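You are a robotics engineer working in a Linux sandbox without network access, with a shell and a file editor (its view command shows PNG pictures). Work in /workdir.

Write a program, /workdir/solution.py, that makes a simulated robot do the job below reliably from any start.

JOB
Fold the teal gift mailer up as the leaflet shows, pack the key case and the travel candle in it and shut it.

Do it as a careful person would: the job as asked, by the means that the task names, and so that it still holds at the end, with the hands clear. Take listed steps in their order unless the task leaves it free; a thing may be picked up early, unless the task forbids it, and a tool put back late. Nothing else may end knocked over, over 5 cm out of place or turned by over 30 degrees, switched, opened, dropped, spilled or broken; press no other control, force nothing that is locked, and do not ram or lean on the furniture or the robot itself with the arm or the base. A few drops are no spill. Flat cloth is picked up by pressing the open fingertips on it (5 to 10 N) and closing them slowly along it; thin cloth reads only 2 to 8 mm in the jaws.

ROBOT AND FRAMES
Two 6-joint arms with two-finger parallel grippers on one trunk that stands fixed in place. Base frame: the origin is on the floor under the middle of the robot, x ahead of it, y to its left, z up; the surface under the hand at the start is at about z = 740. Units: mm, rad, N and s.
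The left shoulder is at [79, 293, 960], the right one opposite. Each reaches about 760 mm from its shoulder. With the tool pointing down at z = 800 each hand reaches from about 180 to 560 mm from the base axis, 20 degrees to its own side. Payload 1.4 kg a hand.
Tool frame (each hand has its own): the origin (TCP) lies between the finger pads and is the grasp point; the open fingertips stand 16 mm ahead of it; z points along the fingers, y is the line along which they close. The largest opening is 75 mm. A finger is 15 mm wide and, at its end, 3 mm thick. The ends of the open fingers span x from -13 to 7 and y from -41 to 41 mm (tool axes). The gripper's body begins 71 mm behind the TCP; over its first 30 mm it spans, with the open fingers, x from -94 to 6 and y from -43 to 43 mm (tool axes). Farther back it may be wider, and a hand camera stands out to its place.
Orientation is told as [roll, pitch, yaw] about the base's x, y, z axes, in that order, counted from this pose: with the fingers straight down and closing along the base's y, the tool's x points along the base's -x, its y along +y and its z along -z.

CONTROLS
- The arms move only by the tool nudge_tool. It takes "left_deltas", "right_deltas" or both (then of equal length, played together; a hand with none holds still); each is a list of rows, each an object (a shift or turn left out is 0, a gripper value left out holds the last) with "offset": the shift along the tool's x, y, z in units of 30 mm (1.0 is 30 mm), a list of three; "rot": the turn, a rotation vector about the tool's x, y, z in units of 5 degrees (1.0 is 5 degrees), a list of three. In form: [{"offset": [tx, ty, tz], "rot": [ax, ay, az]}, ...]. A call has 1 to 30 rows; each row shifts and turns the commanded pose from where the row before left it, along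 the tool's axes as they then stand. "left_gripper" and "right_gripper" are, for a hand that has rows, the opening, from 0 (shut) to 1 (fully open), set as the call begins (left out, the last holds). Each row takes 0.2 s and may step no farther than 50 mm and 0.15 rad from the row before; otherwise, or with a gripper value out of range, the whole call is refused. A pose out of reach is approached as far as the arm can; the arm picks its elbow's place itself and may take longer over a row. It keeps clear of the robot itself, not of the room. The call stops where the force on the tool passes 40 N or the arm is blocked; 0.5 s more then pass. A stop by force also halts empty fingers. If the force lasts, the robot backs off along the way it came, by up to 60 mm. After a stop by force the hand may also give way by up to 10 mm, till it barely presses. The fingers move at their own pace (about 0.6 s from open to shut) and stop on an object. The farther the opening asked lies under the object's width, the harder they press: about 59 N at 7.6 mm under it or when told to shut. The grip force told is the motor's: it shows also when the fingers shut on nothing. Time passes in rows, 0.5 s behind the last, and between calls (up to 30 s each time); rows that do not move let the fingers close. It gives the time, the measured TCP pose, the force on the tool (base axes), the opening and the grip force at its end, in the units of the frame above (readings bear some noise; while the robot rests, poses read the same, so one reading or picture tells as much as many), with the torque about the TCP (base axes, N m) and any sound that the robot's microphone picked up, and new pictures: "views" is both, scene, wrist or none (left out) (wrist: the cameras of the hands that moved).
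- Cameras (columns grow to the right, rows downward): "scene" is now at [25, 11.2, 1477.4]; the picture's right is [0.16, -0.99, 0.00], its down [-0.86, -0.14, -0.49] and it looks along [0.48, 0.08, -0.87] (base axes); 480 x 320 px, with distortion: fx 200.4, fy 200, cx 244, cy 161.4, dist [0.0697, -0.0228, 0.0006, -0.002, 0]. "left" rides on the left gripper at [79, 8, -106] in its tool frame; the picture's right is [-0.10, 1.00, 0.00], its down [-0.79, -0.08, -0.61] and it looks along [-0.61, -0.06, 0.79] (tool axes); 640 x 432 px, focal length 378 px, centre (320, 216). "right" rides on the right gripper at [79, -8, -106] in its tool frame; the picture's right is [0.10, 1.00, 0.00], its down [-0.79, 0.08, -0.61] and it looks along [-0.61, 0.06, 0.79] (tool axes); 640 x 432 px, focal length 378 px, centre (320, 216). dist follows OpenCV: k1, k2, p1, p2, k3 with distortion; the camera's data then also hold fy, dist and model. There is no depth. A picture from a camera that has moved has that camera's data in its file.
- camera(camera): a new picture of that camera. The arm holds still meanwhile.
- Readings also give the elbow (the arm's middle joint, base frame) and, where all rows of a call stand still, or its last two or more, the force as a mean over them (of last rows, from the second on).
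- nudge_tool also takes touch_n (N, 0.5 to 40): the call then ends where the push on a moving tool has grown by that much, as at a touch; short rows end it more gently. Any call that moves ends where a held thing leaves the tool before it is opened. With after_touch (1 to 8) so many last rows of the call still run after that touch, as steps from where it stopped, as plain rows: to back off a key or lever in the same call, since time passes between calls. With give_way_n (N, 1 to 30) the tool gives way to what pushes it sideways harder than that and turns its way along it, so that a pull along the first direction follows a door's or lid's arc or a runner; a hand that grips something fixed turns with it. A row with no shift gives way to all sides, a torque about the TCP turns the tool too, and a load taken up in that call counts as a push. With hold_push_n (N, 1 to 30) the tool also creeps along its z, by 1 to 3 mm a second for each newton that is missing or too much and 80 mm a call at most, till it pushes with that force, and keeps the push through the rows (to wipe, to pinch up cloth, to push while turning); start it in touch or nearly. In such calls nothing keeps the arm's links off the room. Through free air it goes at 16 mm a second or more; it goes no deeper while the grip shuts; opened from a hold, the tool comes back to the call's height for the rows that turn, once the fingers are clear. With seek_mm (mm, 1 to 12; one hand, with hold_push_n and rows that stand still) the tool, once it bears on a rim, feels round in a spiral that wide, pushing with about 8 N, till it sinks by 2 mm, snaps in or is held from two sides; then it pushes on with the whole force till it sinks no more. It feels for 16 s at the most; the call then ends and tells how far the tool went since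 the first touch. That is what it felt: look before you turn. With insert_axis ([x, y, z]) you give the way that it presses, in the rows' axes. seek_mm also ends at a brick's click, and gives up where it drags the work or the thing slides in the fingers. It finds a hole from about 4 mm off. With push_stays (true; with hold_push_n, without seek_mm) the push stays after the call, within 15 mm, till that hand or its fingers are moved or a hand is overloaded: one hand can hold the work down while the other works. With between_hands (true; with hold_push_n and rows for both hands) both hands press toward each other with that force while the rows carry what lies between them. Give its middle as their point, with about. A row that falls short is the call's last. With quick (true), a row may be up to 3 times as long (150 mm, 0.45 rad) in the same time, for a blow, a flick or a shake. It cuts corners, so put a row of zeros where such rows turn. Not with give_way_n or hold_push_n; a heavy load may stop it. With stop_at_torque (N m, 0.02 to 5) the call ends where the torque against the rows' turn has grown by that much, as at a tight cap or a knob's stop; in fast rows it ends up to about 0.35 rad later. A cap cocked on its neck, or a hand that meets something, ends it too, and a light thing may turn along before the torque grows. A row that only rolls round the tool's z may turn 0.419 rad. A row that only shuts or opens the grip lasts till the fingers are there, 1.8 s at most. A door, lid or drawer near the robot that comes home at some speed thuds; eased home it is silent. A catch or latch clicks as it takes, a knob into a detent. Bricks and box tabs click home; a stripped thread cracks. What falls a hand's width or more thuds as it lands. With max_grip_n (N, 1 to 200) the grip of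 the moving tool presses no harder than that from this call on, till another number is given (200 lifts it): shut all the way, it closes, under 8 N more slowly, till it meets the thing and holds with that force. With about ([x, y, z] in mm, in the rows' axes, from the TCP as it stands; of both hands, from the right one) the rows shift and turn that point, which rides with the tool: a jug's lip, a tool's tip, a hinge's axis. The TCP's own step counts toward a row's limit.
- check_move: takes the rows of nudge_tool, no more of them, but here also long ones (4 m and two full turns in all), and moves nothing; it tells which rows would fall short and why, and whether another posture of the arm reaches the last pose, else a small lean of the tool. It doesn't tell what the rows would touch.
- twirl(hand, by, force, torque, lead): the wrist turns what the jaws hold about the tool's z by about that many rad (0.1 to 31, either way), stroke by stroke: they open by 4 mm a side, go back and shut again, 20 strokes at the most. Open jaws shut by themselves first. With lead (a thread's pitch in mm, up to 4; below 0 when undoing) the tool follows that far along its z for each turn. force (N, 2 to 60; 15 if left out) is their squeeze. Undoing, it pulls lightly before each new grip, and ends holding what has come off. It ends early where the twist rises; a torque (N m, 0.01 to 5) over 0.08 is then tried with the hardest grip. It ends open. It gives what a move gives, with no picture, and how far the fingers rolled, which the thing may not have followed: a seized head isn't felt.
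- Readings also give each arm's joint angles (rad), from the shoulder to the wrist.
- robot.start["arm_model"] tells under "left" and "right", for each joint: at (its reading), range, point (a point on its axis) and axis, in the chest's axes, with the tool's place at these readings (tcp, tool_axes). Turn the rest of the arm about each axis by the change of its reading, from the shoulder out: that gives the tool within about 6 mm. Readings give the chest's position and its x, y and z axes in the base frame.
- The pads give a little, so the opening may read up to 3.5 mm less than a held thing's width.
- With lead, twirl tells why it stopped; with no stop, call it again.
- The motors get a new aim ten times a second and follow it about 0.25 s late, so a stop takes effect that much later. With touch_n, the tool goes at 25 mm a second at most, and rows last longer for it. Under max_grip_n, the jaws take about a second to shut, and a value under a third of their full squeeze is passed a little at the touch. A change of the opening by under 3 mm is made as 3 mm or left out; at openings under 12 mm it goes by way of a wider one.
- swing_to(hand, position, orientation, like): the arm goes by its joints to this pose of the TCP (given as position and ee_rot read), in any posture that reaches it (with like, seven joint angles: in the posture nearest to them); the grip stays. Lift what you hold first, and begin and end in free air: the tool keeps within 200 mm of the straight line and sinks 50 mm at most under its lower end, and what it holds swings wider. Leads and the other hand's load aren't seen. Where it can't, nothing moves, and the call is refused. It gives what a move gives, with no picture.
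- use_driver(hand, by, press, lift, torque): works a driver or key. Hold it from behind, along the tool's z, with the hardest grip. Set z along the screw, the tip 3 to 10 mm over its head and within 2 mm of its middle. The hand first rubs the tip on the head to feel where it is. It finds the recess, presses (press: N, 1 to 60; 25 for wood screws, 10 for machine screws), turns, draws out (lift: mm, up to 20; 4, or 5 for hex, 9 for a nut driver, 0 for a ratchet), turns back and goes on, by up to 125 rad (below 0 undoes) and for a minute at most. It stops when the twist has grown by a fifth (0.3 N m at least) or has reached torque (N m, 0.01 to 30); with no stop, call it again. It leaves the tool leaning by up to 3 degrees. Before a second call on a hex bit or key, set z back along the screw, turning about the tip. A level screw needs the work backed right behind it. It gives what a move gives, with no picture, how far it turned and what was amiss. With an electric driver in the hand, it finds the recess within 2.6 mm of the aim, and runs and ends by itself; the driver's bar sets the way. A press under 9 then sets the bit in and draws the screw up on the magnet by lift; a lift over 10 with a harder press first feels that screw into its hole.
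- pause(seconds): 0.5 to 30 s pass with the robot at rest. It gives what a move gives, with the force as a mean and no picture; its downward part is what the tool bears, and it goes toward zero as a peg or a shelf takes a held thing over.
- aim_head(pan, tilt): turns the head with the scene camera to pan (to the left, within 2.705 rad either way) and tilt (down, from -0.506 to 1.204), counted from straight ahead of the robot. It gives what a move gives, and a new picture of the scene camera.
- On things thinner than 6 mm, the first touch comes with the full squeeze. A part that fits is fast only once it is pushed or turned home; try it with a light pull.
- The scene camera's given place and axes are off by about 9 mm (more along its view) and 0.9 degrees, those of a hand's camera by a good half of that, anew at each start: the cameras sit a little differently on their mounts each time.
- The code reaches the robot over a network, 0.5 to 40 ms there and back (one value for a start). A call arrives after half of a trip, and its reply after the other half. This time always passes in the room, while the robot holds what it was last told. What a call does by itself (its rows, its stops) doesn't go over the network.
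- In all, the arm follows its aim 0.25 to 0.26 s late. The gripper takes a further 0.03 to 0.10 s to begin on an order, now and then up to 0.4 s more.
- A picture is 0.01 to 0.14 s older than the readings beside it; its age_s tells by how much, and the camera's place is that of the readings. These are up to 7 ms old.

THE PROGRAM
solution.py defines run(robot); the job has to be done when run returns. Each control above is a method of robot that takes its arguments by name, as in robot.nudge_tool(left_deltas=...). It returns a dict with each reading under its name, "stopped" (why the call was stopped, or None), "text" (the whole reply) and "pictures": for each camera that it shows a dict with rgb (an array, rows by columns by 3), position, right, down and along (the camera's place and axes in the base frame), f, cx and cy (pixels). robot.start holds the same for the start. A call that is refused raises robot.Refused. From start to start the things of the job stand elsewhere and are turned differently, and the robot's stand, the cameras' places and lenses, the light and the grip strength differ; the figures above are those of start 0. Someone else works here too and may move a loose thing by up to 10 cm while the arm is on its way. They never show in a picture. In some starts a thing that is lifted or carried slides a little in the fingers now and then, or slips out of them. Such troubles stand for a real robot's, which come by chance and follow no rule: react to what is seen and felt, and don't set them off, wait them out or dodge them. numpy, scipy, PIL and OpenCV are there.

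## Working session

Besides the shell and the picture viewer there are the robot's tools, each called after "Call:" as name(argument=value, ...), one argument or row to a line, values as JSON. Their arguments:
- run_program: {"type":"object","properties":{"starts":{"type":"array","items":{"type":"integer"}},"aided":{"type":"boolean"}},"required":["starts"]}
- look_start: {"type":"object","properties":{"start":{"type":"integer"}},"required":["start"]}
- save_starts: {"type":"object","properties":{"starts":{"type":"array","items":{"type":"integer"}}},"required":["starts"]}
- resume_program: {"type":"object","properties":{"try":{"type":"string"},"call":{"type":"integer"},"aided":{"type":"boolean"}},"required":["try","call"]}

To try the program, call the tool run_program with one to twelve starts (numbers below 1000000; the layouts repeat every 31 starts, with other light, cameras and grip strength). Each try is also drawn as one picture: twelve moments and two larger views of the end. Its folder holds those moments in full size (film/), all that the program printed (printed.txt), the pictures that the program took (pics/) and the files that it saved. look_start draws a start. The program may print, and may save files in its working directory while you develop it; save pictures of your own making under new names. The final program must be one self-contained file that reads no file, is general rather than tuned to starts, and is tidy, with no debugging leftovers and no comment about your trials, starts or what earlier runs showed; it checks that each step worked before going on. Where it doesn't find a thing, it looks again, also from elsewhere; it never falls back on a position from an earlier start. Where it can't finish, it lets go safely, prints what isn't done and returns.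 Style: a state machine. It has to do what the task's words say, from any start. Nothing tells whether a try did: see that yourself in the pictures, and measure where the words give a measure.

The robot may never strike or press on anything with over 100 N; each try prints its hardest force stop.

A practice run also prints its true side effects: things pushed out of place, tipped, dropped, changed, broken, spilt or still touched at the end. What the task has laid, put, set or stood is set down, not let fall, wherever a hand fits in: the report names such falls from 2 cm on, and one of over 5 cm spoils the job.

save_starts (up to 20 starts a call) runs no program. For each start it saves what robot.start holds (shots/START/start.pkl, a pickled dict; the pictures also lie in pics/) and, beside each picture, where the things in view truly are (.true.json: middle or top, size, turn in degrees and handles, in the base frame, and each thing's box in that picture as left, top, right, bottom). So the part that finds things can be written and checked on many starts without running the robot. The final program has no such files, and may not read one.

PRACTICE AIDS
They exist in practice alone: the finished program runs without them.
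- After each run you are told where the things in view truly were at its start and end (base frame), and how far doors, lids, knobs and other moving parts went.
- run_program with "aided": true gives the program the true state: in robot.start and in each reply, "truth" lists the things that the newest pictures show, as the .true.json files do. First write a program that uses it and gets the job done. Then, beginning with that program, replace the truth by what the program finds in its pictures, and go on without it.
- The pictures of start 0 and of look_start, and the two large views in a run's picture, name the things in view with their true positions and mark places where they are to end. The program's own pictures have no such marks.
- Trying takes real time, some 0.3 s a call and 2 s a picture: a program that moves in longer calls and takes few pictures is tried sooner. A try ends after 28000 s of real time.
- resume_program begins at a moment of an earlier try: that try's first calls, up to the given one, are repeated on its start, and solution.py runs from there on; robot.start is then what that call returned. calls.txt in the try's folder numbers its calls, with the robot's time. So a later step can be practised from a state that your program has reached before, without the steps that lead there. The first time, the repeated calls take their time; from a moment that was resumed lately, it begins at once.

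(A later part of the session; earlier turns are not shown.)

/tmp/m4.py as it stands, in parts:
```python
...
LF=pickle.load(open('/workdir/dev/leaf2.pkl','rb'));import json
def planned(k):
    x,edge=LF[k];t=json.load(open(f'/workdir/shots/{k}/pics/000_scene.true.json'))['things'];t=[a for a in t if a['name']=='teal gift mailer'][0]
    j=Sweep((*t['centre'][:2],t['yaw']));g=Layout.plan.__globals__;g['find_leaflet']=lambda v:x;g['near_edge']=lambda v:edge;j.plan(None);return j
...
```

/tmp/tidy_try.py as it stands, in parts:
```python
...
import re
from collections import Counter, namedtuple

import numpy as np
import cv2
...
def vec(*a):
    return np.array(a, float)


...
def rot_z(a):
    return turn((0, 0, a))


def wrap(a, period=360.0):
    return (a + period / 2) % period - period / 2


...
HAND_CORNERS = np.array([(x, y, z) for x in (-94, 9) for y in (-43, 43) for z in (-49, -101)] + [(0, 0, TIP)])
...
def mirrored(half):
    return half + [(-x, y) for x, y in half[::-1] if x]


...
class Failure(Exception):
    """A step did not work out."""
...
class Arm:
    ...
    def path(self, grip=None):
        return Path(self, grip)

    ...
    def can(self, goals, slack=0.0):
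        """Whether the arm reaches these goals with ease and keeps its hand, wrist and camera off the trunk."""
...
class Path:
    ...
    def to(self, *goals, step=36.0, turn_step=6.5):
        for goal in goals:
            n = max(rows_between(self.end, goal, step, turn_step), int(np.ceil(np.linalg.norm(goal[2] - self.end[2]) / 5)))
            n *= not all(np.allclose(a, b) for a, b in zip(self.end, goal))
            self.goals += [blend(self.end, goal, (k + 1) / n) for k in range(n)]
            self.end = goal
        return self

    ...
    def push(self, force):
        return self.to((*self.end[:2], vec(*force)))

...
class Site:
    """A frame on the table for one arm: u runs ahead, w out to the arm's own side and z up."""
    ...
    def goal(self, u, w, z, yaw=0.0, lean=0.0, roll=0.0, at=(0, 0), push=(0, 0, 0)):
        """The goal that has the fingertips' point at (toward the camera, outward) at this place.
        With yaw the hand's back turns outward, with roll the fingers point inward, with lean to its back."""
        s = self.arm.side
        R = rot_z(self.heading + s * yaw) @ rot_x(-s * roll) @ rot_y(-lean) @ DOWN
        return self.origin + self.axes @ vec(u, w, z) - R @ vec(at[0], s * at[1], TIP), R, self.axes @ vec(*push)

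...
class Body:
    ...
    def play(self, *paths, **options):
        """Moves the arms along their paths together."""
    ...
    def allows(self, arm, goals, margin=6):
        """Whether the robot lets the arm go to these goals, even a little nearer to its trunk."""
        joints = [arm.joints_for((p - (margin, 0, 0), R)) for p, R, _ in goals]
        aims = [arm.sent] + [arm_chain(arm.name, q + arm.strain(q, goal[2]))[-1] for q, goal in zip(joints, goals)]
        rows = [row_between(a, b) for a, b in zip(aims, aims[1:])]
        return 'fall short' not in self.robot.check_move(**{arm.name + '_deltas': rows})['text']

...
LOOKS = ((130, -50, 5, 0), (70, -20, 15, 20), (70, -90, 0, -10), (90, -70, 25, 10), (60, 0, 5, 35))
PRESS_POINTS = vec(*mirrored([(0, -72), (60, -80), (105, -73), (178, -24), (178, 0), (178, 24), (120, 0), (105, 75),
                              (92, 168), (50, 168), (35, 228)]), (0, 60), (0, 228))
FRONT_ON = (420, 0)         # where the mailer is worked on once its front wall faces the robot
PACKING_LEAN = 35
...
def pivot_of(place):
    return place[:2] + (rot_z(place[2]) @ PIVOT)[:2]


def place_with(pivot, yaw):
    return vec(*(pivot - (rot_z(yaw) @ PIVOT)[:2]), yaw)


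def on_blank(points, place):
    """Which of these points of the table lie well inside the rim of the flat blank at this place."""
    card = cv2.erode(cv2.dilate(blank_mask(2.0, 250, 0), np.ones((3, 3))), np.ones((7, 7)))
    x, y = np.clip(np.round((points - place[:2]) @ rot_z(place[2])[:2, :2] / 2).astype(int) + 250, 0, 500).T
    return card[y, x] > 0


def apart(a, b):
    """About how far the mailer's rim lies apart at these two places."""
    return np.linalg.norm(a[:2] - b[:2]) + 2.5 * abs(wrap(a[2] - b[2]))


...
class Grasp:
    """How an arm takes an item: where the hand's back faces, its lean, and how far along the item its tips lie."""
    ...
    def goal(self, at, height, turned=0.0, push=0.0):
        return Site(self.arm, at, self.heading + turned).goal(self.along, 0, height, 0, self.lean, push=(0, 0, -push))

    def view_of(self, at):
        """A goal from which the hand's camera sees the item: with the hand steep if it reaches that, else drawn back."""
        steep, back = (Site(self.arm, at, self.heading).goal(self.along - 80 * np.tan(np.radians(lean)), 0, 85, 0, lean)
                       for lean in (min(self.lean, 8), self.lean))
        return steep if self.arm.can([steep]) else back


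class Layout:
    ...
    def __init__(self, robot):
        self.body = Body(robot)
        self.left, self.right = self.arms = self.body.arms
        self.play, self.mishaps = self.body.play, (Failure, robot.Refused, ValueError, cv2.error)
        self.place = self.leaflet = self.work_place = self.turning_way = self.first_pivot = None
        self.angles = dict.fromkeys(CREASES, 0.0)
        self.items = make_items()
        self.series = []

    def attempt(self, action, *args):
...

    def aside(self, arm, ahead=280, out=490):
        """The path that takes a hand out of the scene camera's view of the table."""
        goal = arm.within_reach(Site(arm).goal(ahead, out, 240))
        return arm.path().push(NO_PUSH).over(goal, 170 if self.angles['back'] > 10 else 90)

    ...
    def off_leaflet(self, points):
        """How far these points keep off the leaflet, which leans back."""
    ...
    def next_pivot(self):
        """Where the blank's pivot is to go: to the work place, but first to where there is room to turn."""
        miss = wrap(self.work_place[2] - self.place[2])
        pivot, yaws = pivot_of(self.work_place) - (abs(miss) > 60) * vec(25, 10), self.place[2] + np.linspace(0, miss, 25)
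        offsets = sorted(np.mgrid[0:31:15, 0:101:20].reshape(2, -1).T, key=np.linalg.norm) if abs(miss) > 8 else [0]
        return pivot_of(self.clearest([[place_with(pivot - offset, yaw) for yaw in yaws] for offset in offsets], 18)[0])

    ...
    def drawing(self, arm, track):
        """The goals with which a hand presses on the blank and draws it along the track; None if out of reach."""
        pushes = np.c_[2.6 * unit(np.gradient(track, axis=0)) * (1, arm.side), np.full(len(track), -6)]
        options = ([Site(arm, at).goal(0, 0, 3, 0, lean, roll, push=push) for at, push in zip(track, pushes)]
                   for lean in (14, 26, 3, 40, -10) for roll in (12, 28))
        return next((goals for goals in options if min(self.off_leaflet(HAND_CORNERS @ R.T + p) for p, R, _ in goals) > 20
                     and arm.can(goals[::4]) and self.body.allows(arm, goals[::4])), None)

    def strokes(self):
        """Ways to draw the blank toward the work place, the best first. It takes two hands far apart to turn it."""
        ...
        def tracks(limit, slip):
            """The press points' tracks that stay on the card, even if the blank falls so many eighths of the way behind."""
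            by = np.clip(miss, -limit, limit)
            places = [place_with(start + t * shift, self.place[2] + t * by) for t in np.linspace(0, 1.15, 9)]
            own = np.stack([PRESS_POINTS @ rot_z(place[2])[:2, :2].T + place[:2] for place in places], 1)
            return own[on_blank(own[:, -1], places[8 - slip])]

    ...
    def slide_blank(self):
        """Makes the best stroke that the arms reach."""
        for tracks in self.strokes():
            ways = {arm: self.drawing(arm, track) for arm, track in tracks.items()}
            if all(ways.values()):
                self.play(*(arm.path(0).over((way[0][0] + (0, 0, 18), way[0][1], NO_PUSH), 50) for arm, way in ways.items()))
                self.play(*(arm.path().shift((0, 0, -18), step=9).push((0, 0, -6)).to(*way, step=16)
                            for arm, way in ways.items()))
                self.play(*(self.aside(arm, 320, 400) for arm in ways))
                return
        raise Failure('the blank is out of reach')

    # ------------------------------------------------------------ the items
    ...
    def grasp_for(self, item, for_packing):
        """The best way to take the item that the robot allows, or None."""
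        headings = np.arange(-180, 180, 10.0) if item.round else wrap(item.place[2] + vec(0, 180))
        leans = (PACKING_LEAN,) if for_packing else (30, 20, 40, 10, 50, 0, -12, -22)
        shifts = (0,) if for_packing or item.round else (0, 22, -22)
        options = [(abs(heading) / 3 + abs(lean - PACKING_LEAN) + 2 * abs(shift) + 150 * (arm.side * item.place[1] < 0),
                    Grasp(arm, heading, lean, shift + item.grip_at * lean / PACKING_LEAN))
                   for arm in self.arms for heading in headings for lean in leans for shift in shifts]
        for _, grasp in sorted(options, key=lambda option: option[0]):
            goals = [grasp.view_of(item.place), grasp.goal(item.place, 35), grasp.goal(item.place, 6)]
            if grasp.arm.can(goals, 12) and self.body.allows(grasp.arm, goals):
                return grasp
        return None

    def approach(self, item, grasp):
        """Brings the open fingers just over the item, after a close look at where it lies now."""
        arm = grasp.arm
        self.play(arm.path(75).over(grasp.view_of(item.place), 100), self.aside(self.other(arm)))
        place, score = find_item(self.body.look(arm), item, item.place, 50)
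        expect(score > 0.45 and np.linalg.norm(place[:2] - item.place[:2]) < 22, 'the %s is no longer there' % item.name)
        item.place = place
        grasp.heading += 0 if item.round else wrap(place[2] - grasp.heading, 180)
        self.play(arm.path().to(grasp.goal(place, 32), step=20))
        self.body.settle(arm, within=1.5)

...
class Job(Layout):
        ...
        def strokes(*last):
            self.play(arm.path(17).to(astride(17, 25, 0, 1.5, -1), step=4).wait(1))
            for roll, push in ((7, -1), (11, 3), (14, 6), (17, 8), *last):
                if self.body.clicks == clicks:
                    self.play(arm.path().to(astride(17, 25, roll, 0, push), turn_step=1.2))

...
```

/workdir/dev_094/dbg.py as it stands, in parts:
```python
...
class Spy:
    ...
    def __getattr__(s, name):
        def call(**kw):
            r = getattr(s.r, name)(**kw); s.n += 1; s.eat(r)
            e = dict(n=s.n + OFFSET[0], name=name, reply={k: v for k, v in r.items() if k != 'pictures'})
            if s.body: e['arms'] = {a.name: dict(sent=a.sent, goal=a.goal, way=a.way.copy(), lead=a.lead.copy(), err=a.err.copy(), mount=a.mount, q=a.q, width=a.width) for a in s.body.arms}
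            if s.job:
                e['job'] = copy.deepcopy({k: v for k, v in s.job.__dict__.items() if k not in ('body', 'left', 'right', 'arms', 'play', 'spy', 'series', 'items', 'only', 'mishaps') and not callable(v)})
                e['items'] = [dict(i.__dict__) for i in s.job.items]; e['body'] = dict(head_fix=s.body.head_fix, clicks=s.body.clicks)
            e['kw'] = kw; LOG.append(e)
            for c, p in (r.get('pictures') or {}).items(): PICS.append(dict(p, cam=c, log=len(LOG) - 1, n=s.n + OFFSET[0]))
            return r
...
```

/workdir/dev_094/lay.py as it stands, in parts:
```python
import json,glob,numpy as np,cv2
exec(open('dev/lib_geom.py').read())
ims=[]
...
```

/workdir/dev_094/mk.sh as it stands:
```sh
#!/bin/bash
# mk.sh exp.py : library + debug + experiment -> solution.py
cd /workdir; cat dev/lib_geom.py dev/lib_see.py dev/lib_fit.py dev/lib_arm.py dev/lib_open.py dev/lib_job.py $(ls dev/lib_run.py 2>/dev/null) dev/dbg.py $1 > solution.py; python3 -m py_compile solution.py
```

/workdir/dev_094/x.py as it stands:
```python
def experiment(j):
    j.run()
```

```bash
cd /workdir; python3 - <<'E'
p='dev/lib_open.py';s=open(p).read()
def rep(old,new):
    global s
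    assert s.count(old)==1,old;s=s.replace(old,new)
rep('''        self.series = []
''','''        self.series, self.tried = [], []
''')
rep('''    def aside(self, arm, ahead=280, out=490):
''','''    def tries(self, arm, spot, heading=0.0):
        """How often this hand has set to work at this spot of the table before, facing about this way."""
        return sum(hand is arm and np.linalg.norm(at[:2] - spot[:2]) < 8 and abs(wrap(facing - heading)) < 25
                   for hand, at, facing in self.tried)

    def aside(self, arm, ahead=280, out=490):
''')
rep('''        options = ([Site(arm, at).goal(0, 0, 3, 0, lean, roll, push=push) for at, push in zip(track, pushes)]
                   for lean in (14, 26, 3, 40, -10) for roll in (12, 28))
        return next((goals for goals in options if min(self.off_leaflet(HAND_CORNERS @ R.T + p) for p, R, _ in goals) > 20
                     and arm.can(goals[::4]) and self.body.allows(arm, goals[::4])), None)
''','''        for lean, roll in product((14, 26, 3, 40, -10), (12, 28)):
            goals = [Site(arm, at).goal(0, 0, 3, 0, lean, roll, push=push) for at, push in zip(track, pushes)]
            clear = min(self.off_leaflet(HAND_CORNERS @ R.T + p) for p, R, _ in goals) > 20
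            if clear and arm.can(goals[::4]) and self.body.allows(arm, [(*goals[0][:2], PRESS), *goals[::4]]):
                return goals
        return None
''')
rep('''np.full(len(track), -6)]''','''np.full(len(track), PRESS[2])]''')
rep('''FRONT_ON = (420, 0) ''','''PRESS = vec(0, 0, -6)       # the push with which a fingertip draws the blank along
FRONT_ON = (420, 0) ''')
rep('''        """Makes the best stroke that the arms reach."""
        for tracks in self.strokes():
            ways = {arm: self.drawing(arm, track) for arm, track in tracks.items()}
            if all(ways.values()):
''','''        """Makes the best stroke that the arms reach, but none that has been tried already."""
        for tracks in self.strokes():
            ways = {arm: not self.tries(arm, track[0]) and self.drawing(arm, track) for arm, track in tracks.items()}
            if all(ways.values()):
                self.tried += [(arm, track[0], 0.0) for arm, track in tracks.items()]
''')
rep('''                self.play(*(arm.path().shift((0, 0, -18), step=9).push((0, 0, -6)).to(*way, step=16)
                            for arm, way in ways.items()))
''','''                self.play(*(arm.path().shift((0, 0, -18), step=9).push(PRESS).to(*way, step=16) for arm, way in ways.items()))
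''')
rep('''        raise Failure('the blank is out of reach')
''','''        self.tried.clear()
        raise Failure('the blank is out of reach')
''')
rep('''        options = [(abs(heading) / 3 + abs(lean - PACKING_LEAN) + 2 * abs(shift) + 150 * (arm.side * item.place[1] < 0),
                    Grasp(arm, heading, lean, shift + item.grip_at * lean / PACKING_LEAN))
                   for arm in self.arms for heading in headings for lean in leans for shift in shifts]
        for _, grasp in sorted(options, key=lambda option: option[0]):
            goals = [grasp.view_of(item.place), grasp.goal(item.place, 35), grasp.goal(item.place, 6)]
            if grasp.arm.can(goals, 12) and self.body.allows(grasp.arm, goals):
                return grasp
''','''
        def cost(option):
            arm, heading, lean, shift = option
            return (abs(heading) / 3 + abs(lean - PACKING_LEAN) + 2 * abs(shift) + 150 * (arm.side * item.place[1] < 0)
                    + 40 * self.tries(arm, item.place, heading))

        for arm, heading, lean, shift in sorted(product(self.arms, headings, leans, shifts), key=cost):
            grasp = Grasp(arm, heading, lean, shift + item.grip_at * lean / PACKING_LEAN)
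            goals = [grasp.view_of(item.place), grasp.goal(item.place, 35), grasp.goal(item.place, 6)]
            if arm.can(goals, 12) and self.body.allows(arm, goals):
                return grasp
''')
rep('''        arm = grasp.arm
        self.approach(item, grasp)
        still,''','''        arm = grasp.arm
        self.tried.append((arm, item.place, grasp.heading))
        self.approach(item, grasp)
        still,''')
open(p,'w').write(s)
p='dev/lib_geom.py';s=open(p).read()
rep('''from collections import Counter, namedtuple
''','''from collections import Counter, namedtuple
from itertools import product
''')
open(p,'w').write(s)
p='dev/dbg.py';s=open(p).read()
rep("""'spy', 'series', 'items',""","""'spy', 'series', 'tried', 'items',""")
open(p,'w').write(s)
E
python3 dev/tidy.py /tmp/tidy_try.py; diff dev_094/lib_open.py dev/lib_open.py; grep -n "def wrap" -A4 dev/lib_geom.py
```

```text
unknown names set() | lines 1957 | longest 130
10a11
> PRESS = vec(0, 0, -6)       # the push with which a fingertip draws the blank along
67c68
<         self.series = []
---
>         self.series, self.tried = [], []
80a82,86
>     def tries(self, arm, spot, heading=0.0):
>         """How often this hand has set to work at this spot of the table before, facing about this way."""
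>         return sum(hand is arm and np.linalg.norm(at[:2] - spot[:2]) < 8 and abs(wrap(facing - heading)) < 25
>                    for hand, at, facing in self.tried)
> 
194,198c200,206
<         pushes = np.c_[2.6 * unit(np.gradient(track, axis=0)) * (1, arm.side), np.full(len(track), -6)]
<         options = ([Site(arm, at).goal(0, 0, 3, 0, lean, roll, push=push) for at, push in zip(track, pushes)]
<                    for lean in (14, 26, 3, 40, -10) for roll in (12, 28))
<         return next((goals for goals in options if min(self.off_leaflet(HAND_CORNERS @ R.T + p) for p, R, _ in goals) > 20
<                      and arm.can(goals[::4]) and self.body.allows(arm, goals[::4])), None)
---
>         pushes = np.c_[2.6 * unit(np.gradient(track, axis=0)) * (1, arm.side), np.full(len(track), PRESS[2])]
>         for lean, roll in product((14, 26, 3, 40, -10), (12, 28)):
>             goals = [Site(arm, at).goal(0, 0, 3, 0, lean, roll, push=push) for at, push in zip(track, pushes)]
>             clear = min(self.off_leaflet(HAND_CORNERS @ R.T + p) for p, R, _ in goals) > 20
>             if clear and arm.can(goals[::4]) and self.body.allows(arm, [(*goals[0][:2], PRESS), *goals[::4]]):
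>                 return goals
>         return None
212c220
<         for limit, slip in ((50, 2), (30, 2), (30, 0)) if np.linalg.norm(shift) < 70 else ((10, 2), (10, 0)):
---
>         for limit, slip in ((50, 3), (30, 3), (30, 2), (30, 0)) if np.linalg.norm(shift) < 70 else ((10, 2), (10, 0)):
222c230
<         """Makes the best stroke that the arms reach."""
---
>         """Makes the best stroke that the arms reach, but none that has been tried already."""
224c232
<             ways = {arm: self.drawing(arm, track) for arm, track in tracks.items()}
---
>             ways = {arm: not self.tries(arm, track[0]) and self.drawing(arm, track) for arm, track in tracks.items()}
225a234
>                 self.tried += [(arm, track[0], 0.0) for arm, track in tracks.items()]
227,228c236
<                 self.play(*(arm.path().shift((0, 0, -18), step=9).push((0, 0, -6)).to(*way, step=16)
<                             for arm, way in ways.items()))
---
>                 self.play(*(arm.path().shift((0, 0, -18), step=9).push(PRESS).to(*way, step=16) for arm, way in ways.items()))
230a239
>         self.tried.clear()
268,271c277,284
<         options = [(abs(heading) / 3 + abs(lean - PACKING_LEAN) + 2 * abs(shift) + 150 * (arm.side * item.place[1] < 0),
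<                     Grasp(arm, heading, lean, shift + item.grip_at * lean / PACKING_LEAN))
<                    for arm in self.arms for heading in headings for lean in leans for shift in shifts]
<         for _, grasp in sorted(options, key=lambda option: option[0]):
---
> 
>         def cost(option):
>             arm, heading, lean, shift = option
>             return (abs(heading) / 3 + abs(lean - PACKING_LEAN) + 2 * abs(shift) + 150 * (arm.side * item.place[1] < 0)
>                     + 40 * self.tries(arm, item.place, heading))
> 
>         for arm, heading, lean, shift in sorted(product(self.arms, headings, leans, shifts), key=cost):
>             grasp = Grasp(arm, heading, lean, shift + item.grip_at * lean / PACKING_LEAN)
273c286
<             if grasp.arm.can(goals, 12) and self.body.allows(grasp.arm, goals):
---
>             if arm.can(goals, 12) and self.body.allows(arm, goals):
291a305
>         self.tried.append((arm, item.place, grasp.heading))
56:def wrap(a, period=360.0):
57-    return (a + period / 2) % period - period / 2
58-
59-
60-def blend(a, b, t):
```

```bash
cd /workdir; python3 - <<'E'
p='dev/lib_open.py';s=open(p).read()
def rep(old,new):
    global s
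    assert s.count(old)==1,old;s=s.replace(old,new)
rep('''PRESS_POINTS = vec(*mirrored([(0, -72), (60, -80), (105, -73), (178, -24), (178, 0), (178, 24), (120, 0), (105, 75),
                              (92, 168), (50, 168), (35, 228)]), (0, 60), (0, 228))''','''PRESS_POINTS = vec(*mirrored([(0, -72), (70, -76), (178, -24), (178, 0), (178, 24), (120, 0), (105, 75), (92, 168),
                              (50, 168), (35, 228)]), (0, 60), (0, 228))''')
rep('''            return own[on_blank(own[:, -1], places[8 - slip])]''','''            return own[np.all([on_blank(own[:, -1], place) for place in places[8 - slip:]], 0)]''')
open(p,'w').write(s)
E
cat > /tmp/w10.py <<'E'
# simulate line-up for all 31 layouts with a lagging blank
exec(open('/workdir/dev/lay.py').read().split("if __name__")[0]) if False else None
exec(open('/tmp/m4.py').read().split("if __name__")[0])
for k in sorted(LF):
    j=planned(k);j.body.allows=lambda*a:True;txt=f'L{k} {j.place}'
    for n in range(12):
        if apart(j.place,j.work_place)<20:break
        for tracks in j.strokes():
            ways={a:not j.tries(a,t[0]) and j.drawing(a,t) for a,t in tracks.items()}
            if all(ways.values()):break
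        else: txt+=' NONE';break
        j.tried+=[(a,t[0],0) for a,t in tracks.items()]
        T=list(tracks.values());loc=[((t[0]-j.place[:2])@rot_z(j.place[2])[:2,:2]).round() for t in T]
        d=lambda i:np.degrees(np.arctan2(*(T[0][i]-T[1][i])[::-1]))
        by=wrap(d(-1)-d(0))*0.72 if len(T)==2 else 0
        j.place=place_with(pivot_of(j.place)+0.85*(j.next_pivot()-pivot_of(j.place)),j.place[2]+by)
        txt+=' | '+' '.join(f'{a.name[0]}{int(l[0])},{int(l[1])}' for a,l in zip(tracks,loc))+f' {by:.0f}'
    print(txt,'n',n)
E
python3 dev/tidy.py /tmp/tidy_try.py; time python3 /tmp/w10.py
```

```text
unknown names set() | lines 1957 | longest 130
L0 [477.  52. 150.] | l70,-76 r-35,228 8 | l70,-76 r0,228 18 n 2
L1 [414. -82.  76.] | l178,24 r-178,0 8 | l70,-76 r-178,24 41 | l178,-24 r35,228 41 | l70,-76 r35,228 11 n 4
L2 [ 344.   55. -110.] | l-178,-24 r178,0 -8 | l-70,-76 r50,168 -41 | l-70,-76 r0,228 -17 n 3
L3 [376. -16. -82.] | l-178,0 r178,-24 -8 | l-70,-76 r178,24 -41 | l-70,-76 r0,228 -40 | l-70,-76 r-35,228 -7 n 4
L4 [ 466. -114. -114.] | l-178,-24 r-35,228 -41 | l-70,-76 r0,228 -20 | l-70,-76 r-35,228 -4 n 3
L5 [488. -92.  20.] | l92,168 r-120,0 41 | l178,0 r-178,0 25 | l70,-76 r-178,24 41 | l178,-24 r35,228 41 | l70,-76 r35,228 9 n 5
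L6 [ 460.  110. -117.] | l-178,-24 r50,168 -8 | l-70,-76 r50,168 -41 | l-70,-76 r-35,228 -11 n 3
L7 [544.  -1. 107.] | l178,-24 r-178,24 8 | l70,-76 r-50,168 41 | l70,-76 r0,228 19 n 3
L8 [ 348. -123.  126.] | l0,-72 r-105,75 8 | l70,-76 r0,228 38 | l70,-76 r35,228 7 n 3
L9 [386. -30.  12.] | l35,228 r120,0 8 | l92,168 r-120,0 41 | l120,0 r-178,24 41 | l120,0 r-50,168 41 | l70,-76 r0,228 29 n 5
L10 [403. -59.   1.] | l35,228 r-120,0 8 | l92,168 r-70,-76 41 | l120,0 r-178,24 41 | l70,-76 r-178,24 41 | l70,-76 r0,228 39 | l70,-76 r35,228 7 n 6
L11 [430. -62. -91.] | l-178,-24 r105,75 -41 | l-70,-76 r0,228 -39 | l-70,-76 r-35,228 -7 n 3
L12 [438. -76. 140.] | l178,-24 r-35,228 8 | l70,-76 r0,228 26 n 2
L13 [ 466.  -43. -128.] | l-70,-76 r50,168 -41 | l-70,-76 r-35,228 -9 n 2
L14 [ 461.  108. -147.] | l-178,-24 r-50,168 -8 | l-70,-76 r0,228 -20 n 2
L15 [504.  80.   3.] | l35,228 r120,0 8 | l92,168 r-70,-76 41 | l120,0 r-178,24 41 | l70,-76 r-178,24 41 | l70,-76 r0,228 37 | l70,-76 r35,228 6 n 6
L16 [ 434.   64. -118.] | l-178,-24 r50,168 -8 | l-70,-76 r0,228 -41 | l-70,-76 r-35,228 -10 n 3
L17 [502.  33.  62.] | l178,24 r-120,0 8 | l120,0 r-178,24 41 | l178,-24 r-50,168 25 | l70,-76 r0,228 36 | l70,-76 r35,228 6 n 5
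L18 [ 317.  106. -118.] | l-178,-24 r-50,168 -8 | l-70,-76 r0,228 -41 | l-70,-76 r-35,228 -10 n 3
L19 [ 397.  -67. -107.] | l-120,0 r50,168 -41 | l0,-72 r0,228 -26 | l-70,-76 r-35,228 -5 n 3
L20 [ 420. -180.  -25.] | l-92,168 r178,24 -41 | l-70,-76 r178,24 -41 | l-120,0 r50,168 -41 | l-70,-76 r0,228 -26 | l-70,-76 r-35,228 -4 n 5
L21 [ 431. -227.   85.] | l120,0 r-178,0 8 | l178,-24 r-50,168 41 | l70,-76 r0,228 38 | l70,-76 r35,228 6 n 4
L22 [ 536. -111.  125.] | l70,-76 r-35,228 41 | l70,-76 r35,228 11 n 2
L23 [513. -48.  49.] | l92,168 r-178,0 8 | l120,0 r-178,24 41 | l70,-76 r-105,75 41 | l70,-76 r0,228 33 | l70,-76 r35,228 6 n 5
L24 [471.  25.  54.] | l92,168 r-120,0 8 | l120,0 r-178,24 41 | l70,-76 r-105,75 41 | l70,-76 r0,228 29 n 4
L25 [ 412.   60. -114.] | l-178,-24 r50,168 -8 | l-70,-76 r50,168 -41 | l-70,-76 r-35,228 -14 n 3
L26 [ 465.   -1. -113.] | l-178,-24 r178,24 -8 | l-70,-76 r50,168 -41 | l-70,-76 r-35,228 -14 n 3
L27 [418.  71.  44.] | l92,168 r-105,75 8 | l178,-24 r-178,24 41 | l70,-76 r-178,24 41 | l70,-76 r0,228 37 | l70,-76 r35,228 6 n 5
L28 [408. -56. -57.] | l-92,168 r178,0 -8 | l-120,0 r178,24 -41 | l-120,0 r50,168 -41 | l-70,-76 r0,228 -26 | l-70,-76 r-35,228 -5 n 5
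L29 [440.   5.   9.] | l35,228 r-120,0 8 | l92,168 r-120,0 41 | l120,0 r-178,24 41 | l70,-76 r-105,75 41 | l70,-76 r0,228 32 | l70,-76 r35,228 5 n 6
L30 [298.  89. -82.] | l-178,24 r120,0 -8 | l-70,-76 r178,24 -41 | l-70,-76 r0,228 -40 | l-70,-76 r-35,228 -7 n 4
real	0m12.964s
user	0m12.785s
sys	0m0.124s
```

```bash
cd /workdir; sed -i 's/(0, -72), (70, -76), (178, -24)/(0, -72), (60, -80), (178, -24)/' dev/lib_open.py; python3 /tmp/w10.py | cut -c1-200; python3 dev/tidy.py /tmp/tidy_try.py; bash dev/mk.sh dev/x.py
```

```text
L0 [477.  52. 150.] | l60,-80 r-35,228 8 | l60,-80 r0,228 18 n 2
L1 [414. -82.  76.] | l178,24 r-178,0 8 | l60,-80 r-178,24 41 | l178,-24 r35,228 41 | l60,-80 r0,228 11 n 4
L2 [ 344.   55. -110.] | l-178,-24 r178,0 -8 | l-60,-80 r50,168 -41 | l-60,-80 r0,228 -17 n 3
L3 [376. -16. -82.] | l-178,0 r178,-24 -8 | l-60,-80 r178,24 -41 | l-60,-80 r0,228 -40 | l-60,-80 r-35,228 -7 n 4
L4 [ 466. -114. -114.] | l-178,-24 r-35,228 -41 | l-60,-80 r0,228 -20 | l-60,-80 r-35,228 -4 n 3
L5 [488. -92.  20.] | l92,168 r-120,0 41 | l178,0 r-178,0 25 | l60,-80 r-178,24 41 | l178,-24 r35,228 41 | l60,-80 r35,228 9 n 5
L6 [ 460.  110. -117.] | l-178,-24 r50,168 -8 | l-60,-80 r50,168 -41 | l-60,-80 r0,228 -11 n 3
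L7 [544.  -1. 107.] | l178,-24 r-178,24 8 | l60,-80 r-50,168 41 | l60,-80 r0,228 19 n 3
L8 [ 348. -123.  126.] | l0,-72 r-105,75 8 | l178,-24 r35,228 38 | l60,-80 r35,228 7 n 3
L9 [386. -30.  12.] | l35,228 r120,0 8 | l92,168 r-120,0 41 | l120,0 r-178,24 41 | l120,0 r-50,168 41 | l0,-72 r0,228 29 n 5
L10 [403. -59.   1.] | l35,228 r-120,0 8 | l35,228 r-120,0 41 | l120,0 r-178,24 41 | l60,-80 r-178,24 41 | l60,-80 r0,228 39 | l60,-80 r35,228 7 n 6
L11 [430. -62. -91.] | l-178,-24 r105,75 -41 | l-60,-80 r0,228 -39 | l-60,-80 r-35,228 -7 n 3
L12 [438. -76. 140.] | l178,-24 r-35,228 8 | l60,-80 r0,228 26 n 2
L13 [ 466.  -43. -128.] | l-60,-80 r50,168 -41 | l-60,-80 r-35,228 -9 n 2
L14 [ 461.  108. -147.] | l-178,-24 r-50,168 -8 | l-60,-80 r0,228 -20 n 2
L15 [504.  80.   3.] | l35,228 r120,0 8 | l92,168 r-60,-80 41 | l120,0 r-178,24 41 | l60,-80 r-178,24 41 | l60,-80 r0,228 37 | l60,-80 r35,228 6 n 6
L16 [ 434.   64. -118.] | l-178,-24 r50,168 -8 | l-60,-80 r50,168 -41 | l-60,-80 r-35,228 -10 n 3
L17 [502.  33.  62.] | l178,24 r-120,0 8 | l120,0 r-178,24 41 | l60,-80 r-50,168 41 | l60,-80 r0,228 22 n 4
L18 [ 317.  106. -118.] | l-178,-24 r-50,168 -8 | l-60,-80 r50,168 -41 | l-60,-80 r-35,228 -10 n 3
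L19 [ 397.  -67. -107.] | l-120,0 r50,168 -41 | l-60,-80 r0,228 -26 | l-60,-80 r-35,228 -5 n 3
L20 [ 420. -180.  -25.] | l-92,168 r178,24 -41 | l-60,-80 r178,24 -41 | l-120,0 r50,168 -41 | l-60,-80 r35,228 -26 | l-60,-80 r-35,228 -4 n 5
L21 [ 431. -227.   85.] | l120,0 r-178,0 8 | l178,-24 r-50,168 41 | l60,-80 r0,228 38 | l60,-80 r35,228 6 n 4
L22 [ 536. -111.  125.] | l60,-80 r-35,228 41 | l60,-80 r0,228 11 n 2
L23 [513. -48.  49.] | l92,168 r-178,0 8 | l120,0 r-178,24 41 | l60,-80 r-178,24 41 | l60,-80 r0,228 33 | l60,-80 r35,228 6 n 5
L24 [471.  25.  54.] | l92,168 r-120,0 8 | l120,0 r-178,24 41 | l60,-80 r-105,75 41 | l60,-80 r0,228 29 n 4
L25 [ 412.   60. -114.] | l-178,-24 r50,168 -8 | l-60,-80 r50,168 -41 | l-60,-80 r0,228 -14 n 3
L26 [ 465.   -1. -113.] | l-178,-24 r178,24 -8 | l-60,-80 r50,168 -41 | l-60,-80 r0,228 -14 n 3
L27 [418.  71.  44.] | l92,168 r-105,75 8 | l178,-24 r-178,24 41 | l60,-80 r-178,24 41 | l60,-80 r0,228 37 | l60,-80 r35,228 6 n 5
L28 [408. -56. -57.] | l-92,168 r178,0 -8 | l-120,0 r178,24 -41 | l-120,0 r50,168 -41 | l-60,-80 r35,228 -26 | l-60,-80 r-35,228 -5 n 5
L29 [440.   5.   9.] | l35,228 r-120,0 8 | l92,168 r-120,0 41 | l120,0 r-178,24 41 | l60,-80 r-105,75 41 | l60,-80 r0,228 32 | l60,-80 r35,228 5 n 6
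L30 [298.  89. -82.] | l-178,24 r120,0 -8 | l-60,-80 r178,24 -41 | l-60,-80 r0,228 -40 | l-60,-80 r-35,228 -7 n 4
unknown names set() | lines 1957 | longest 130
```

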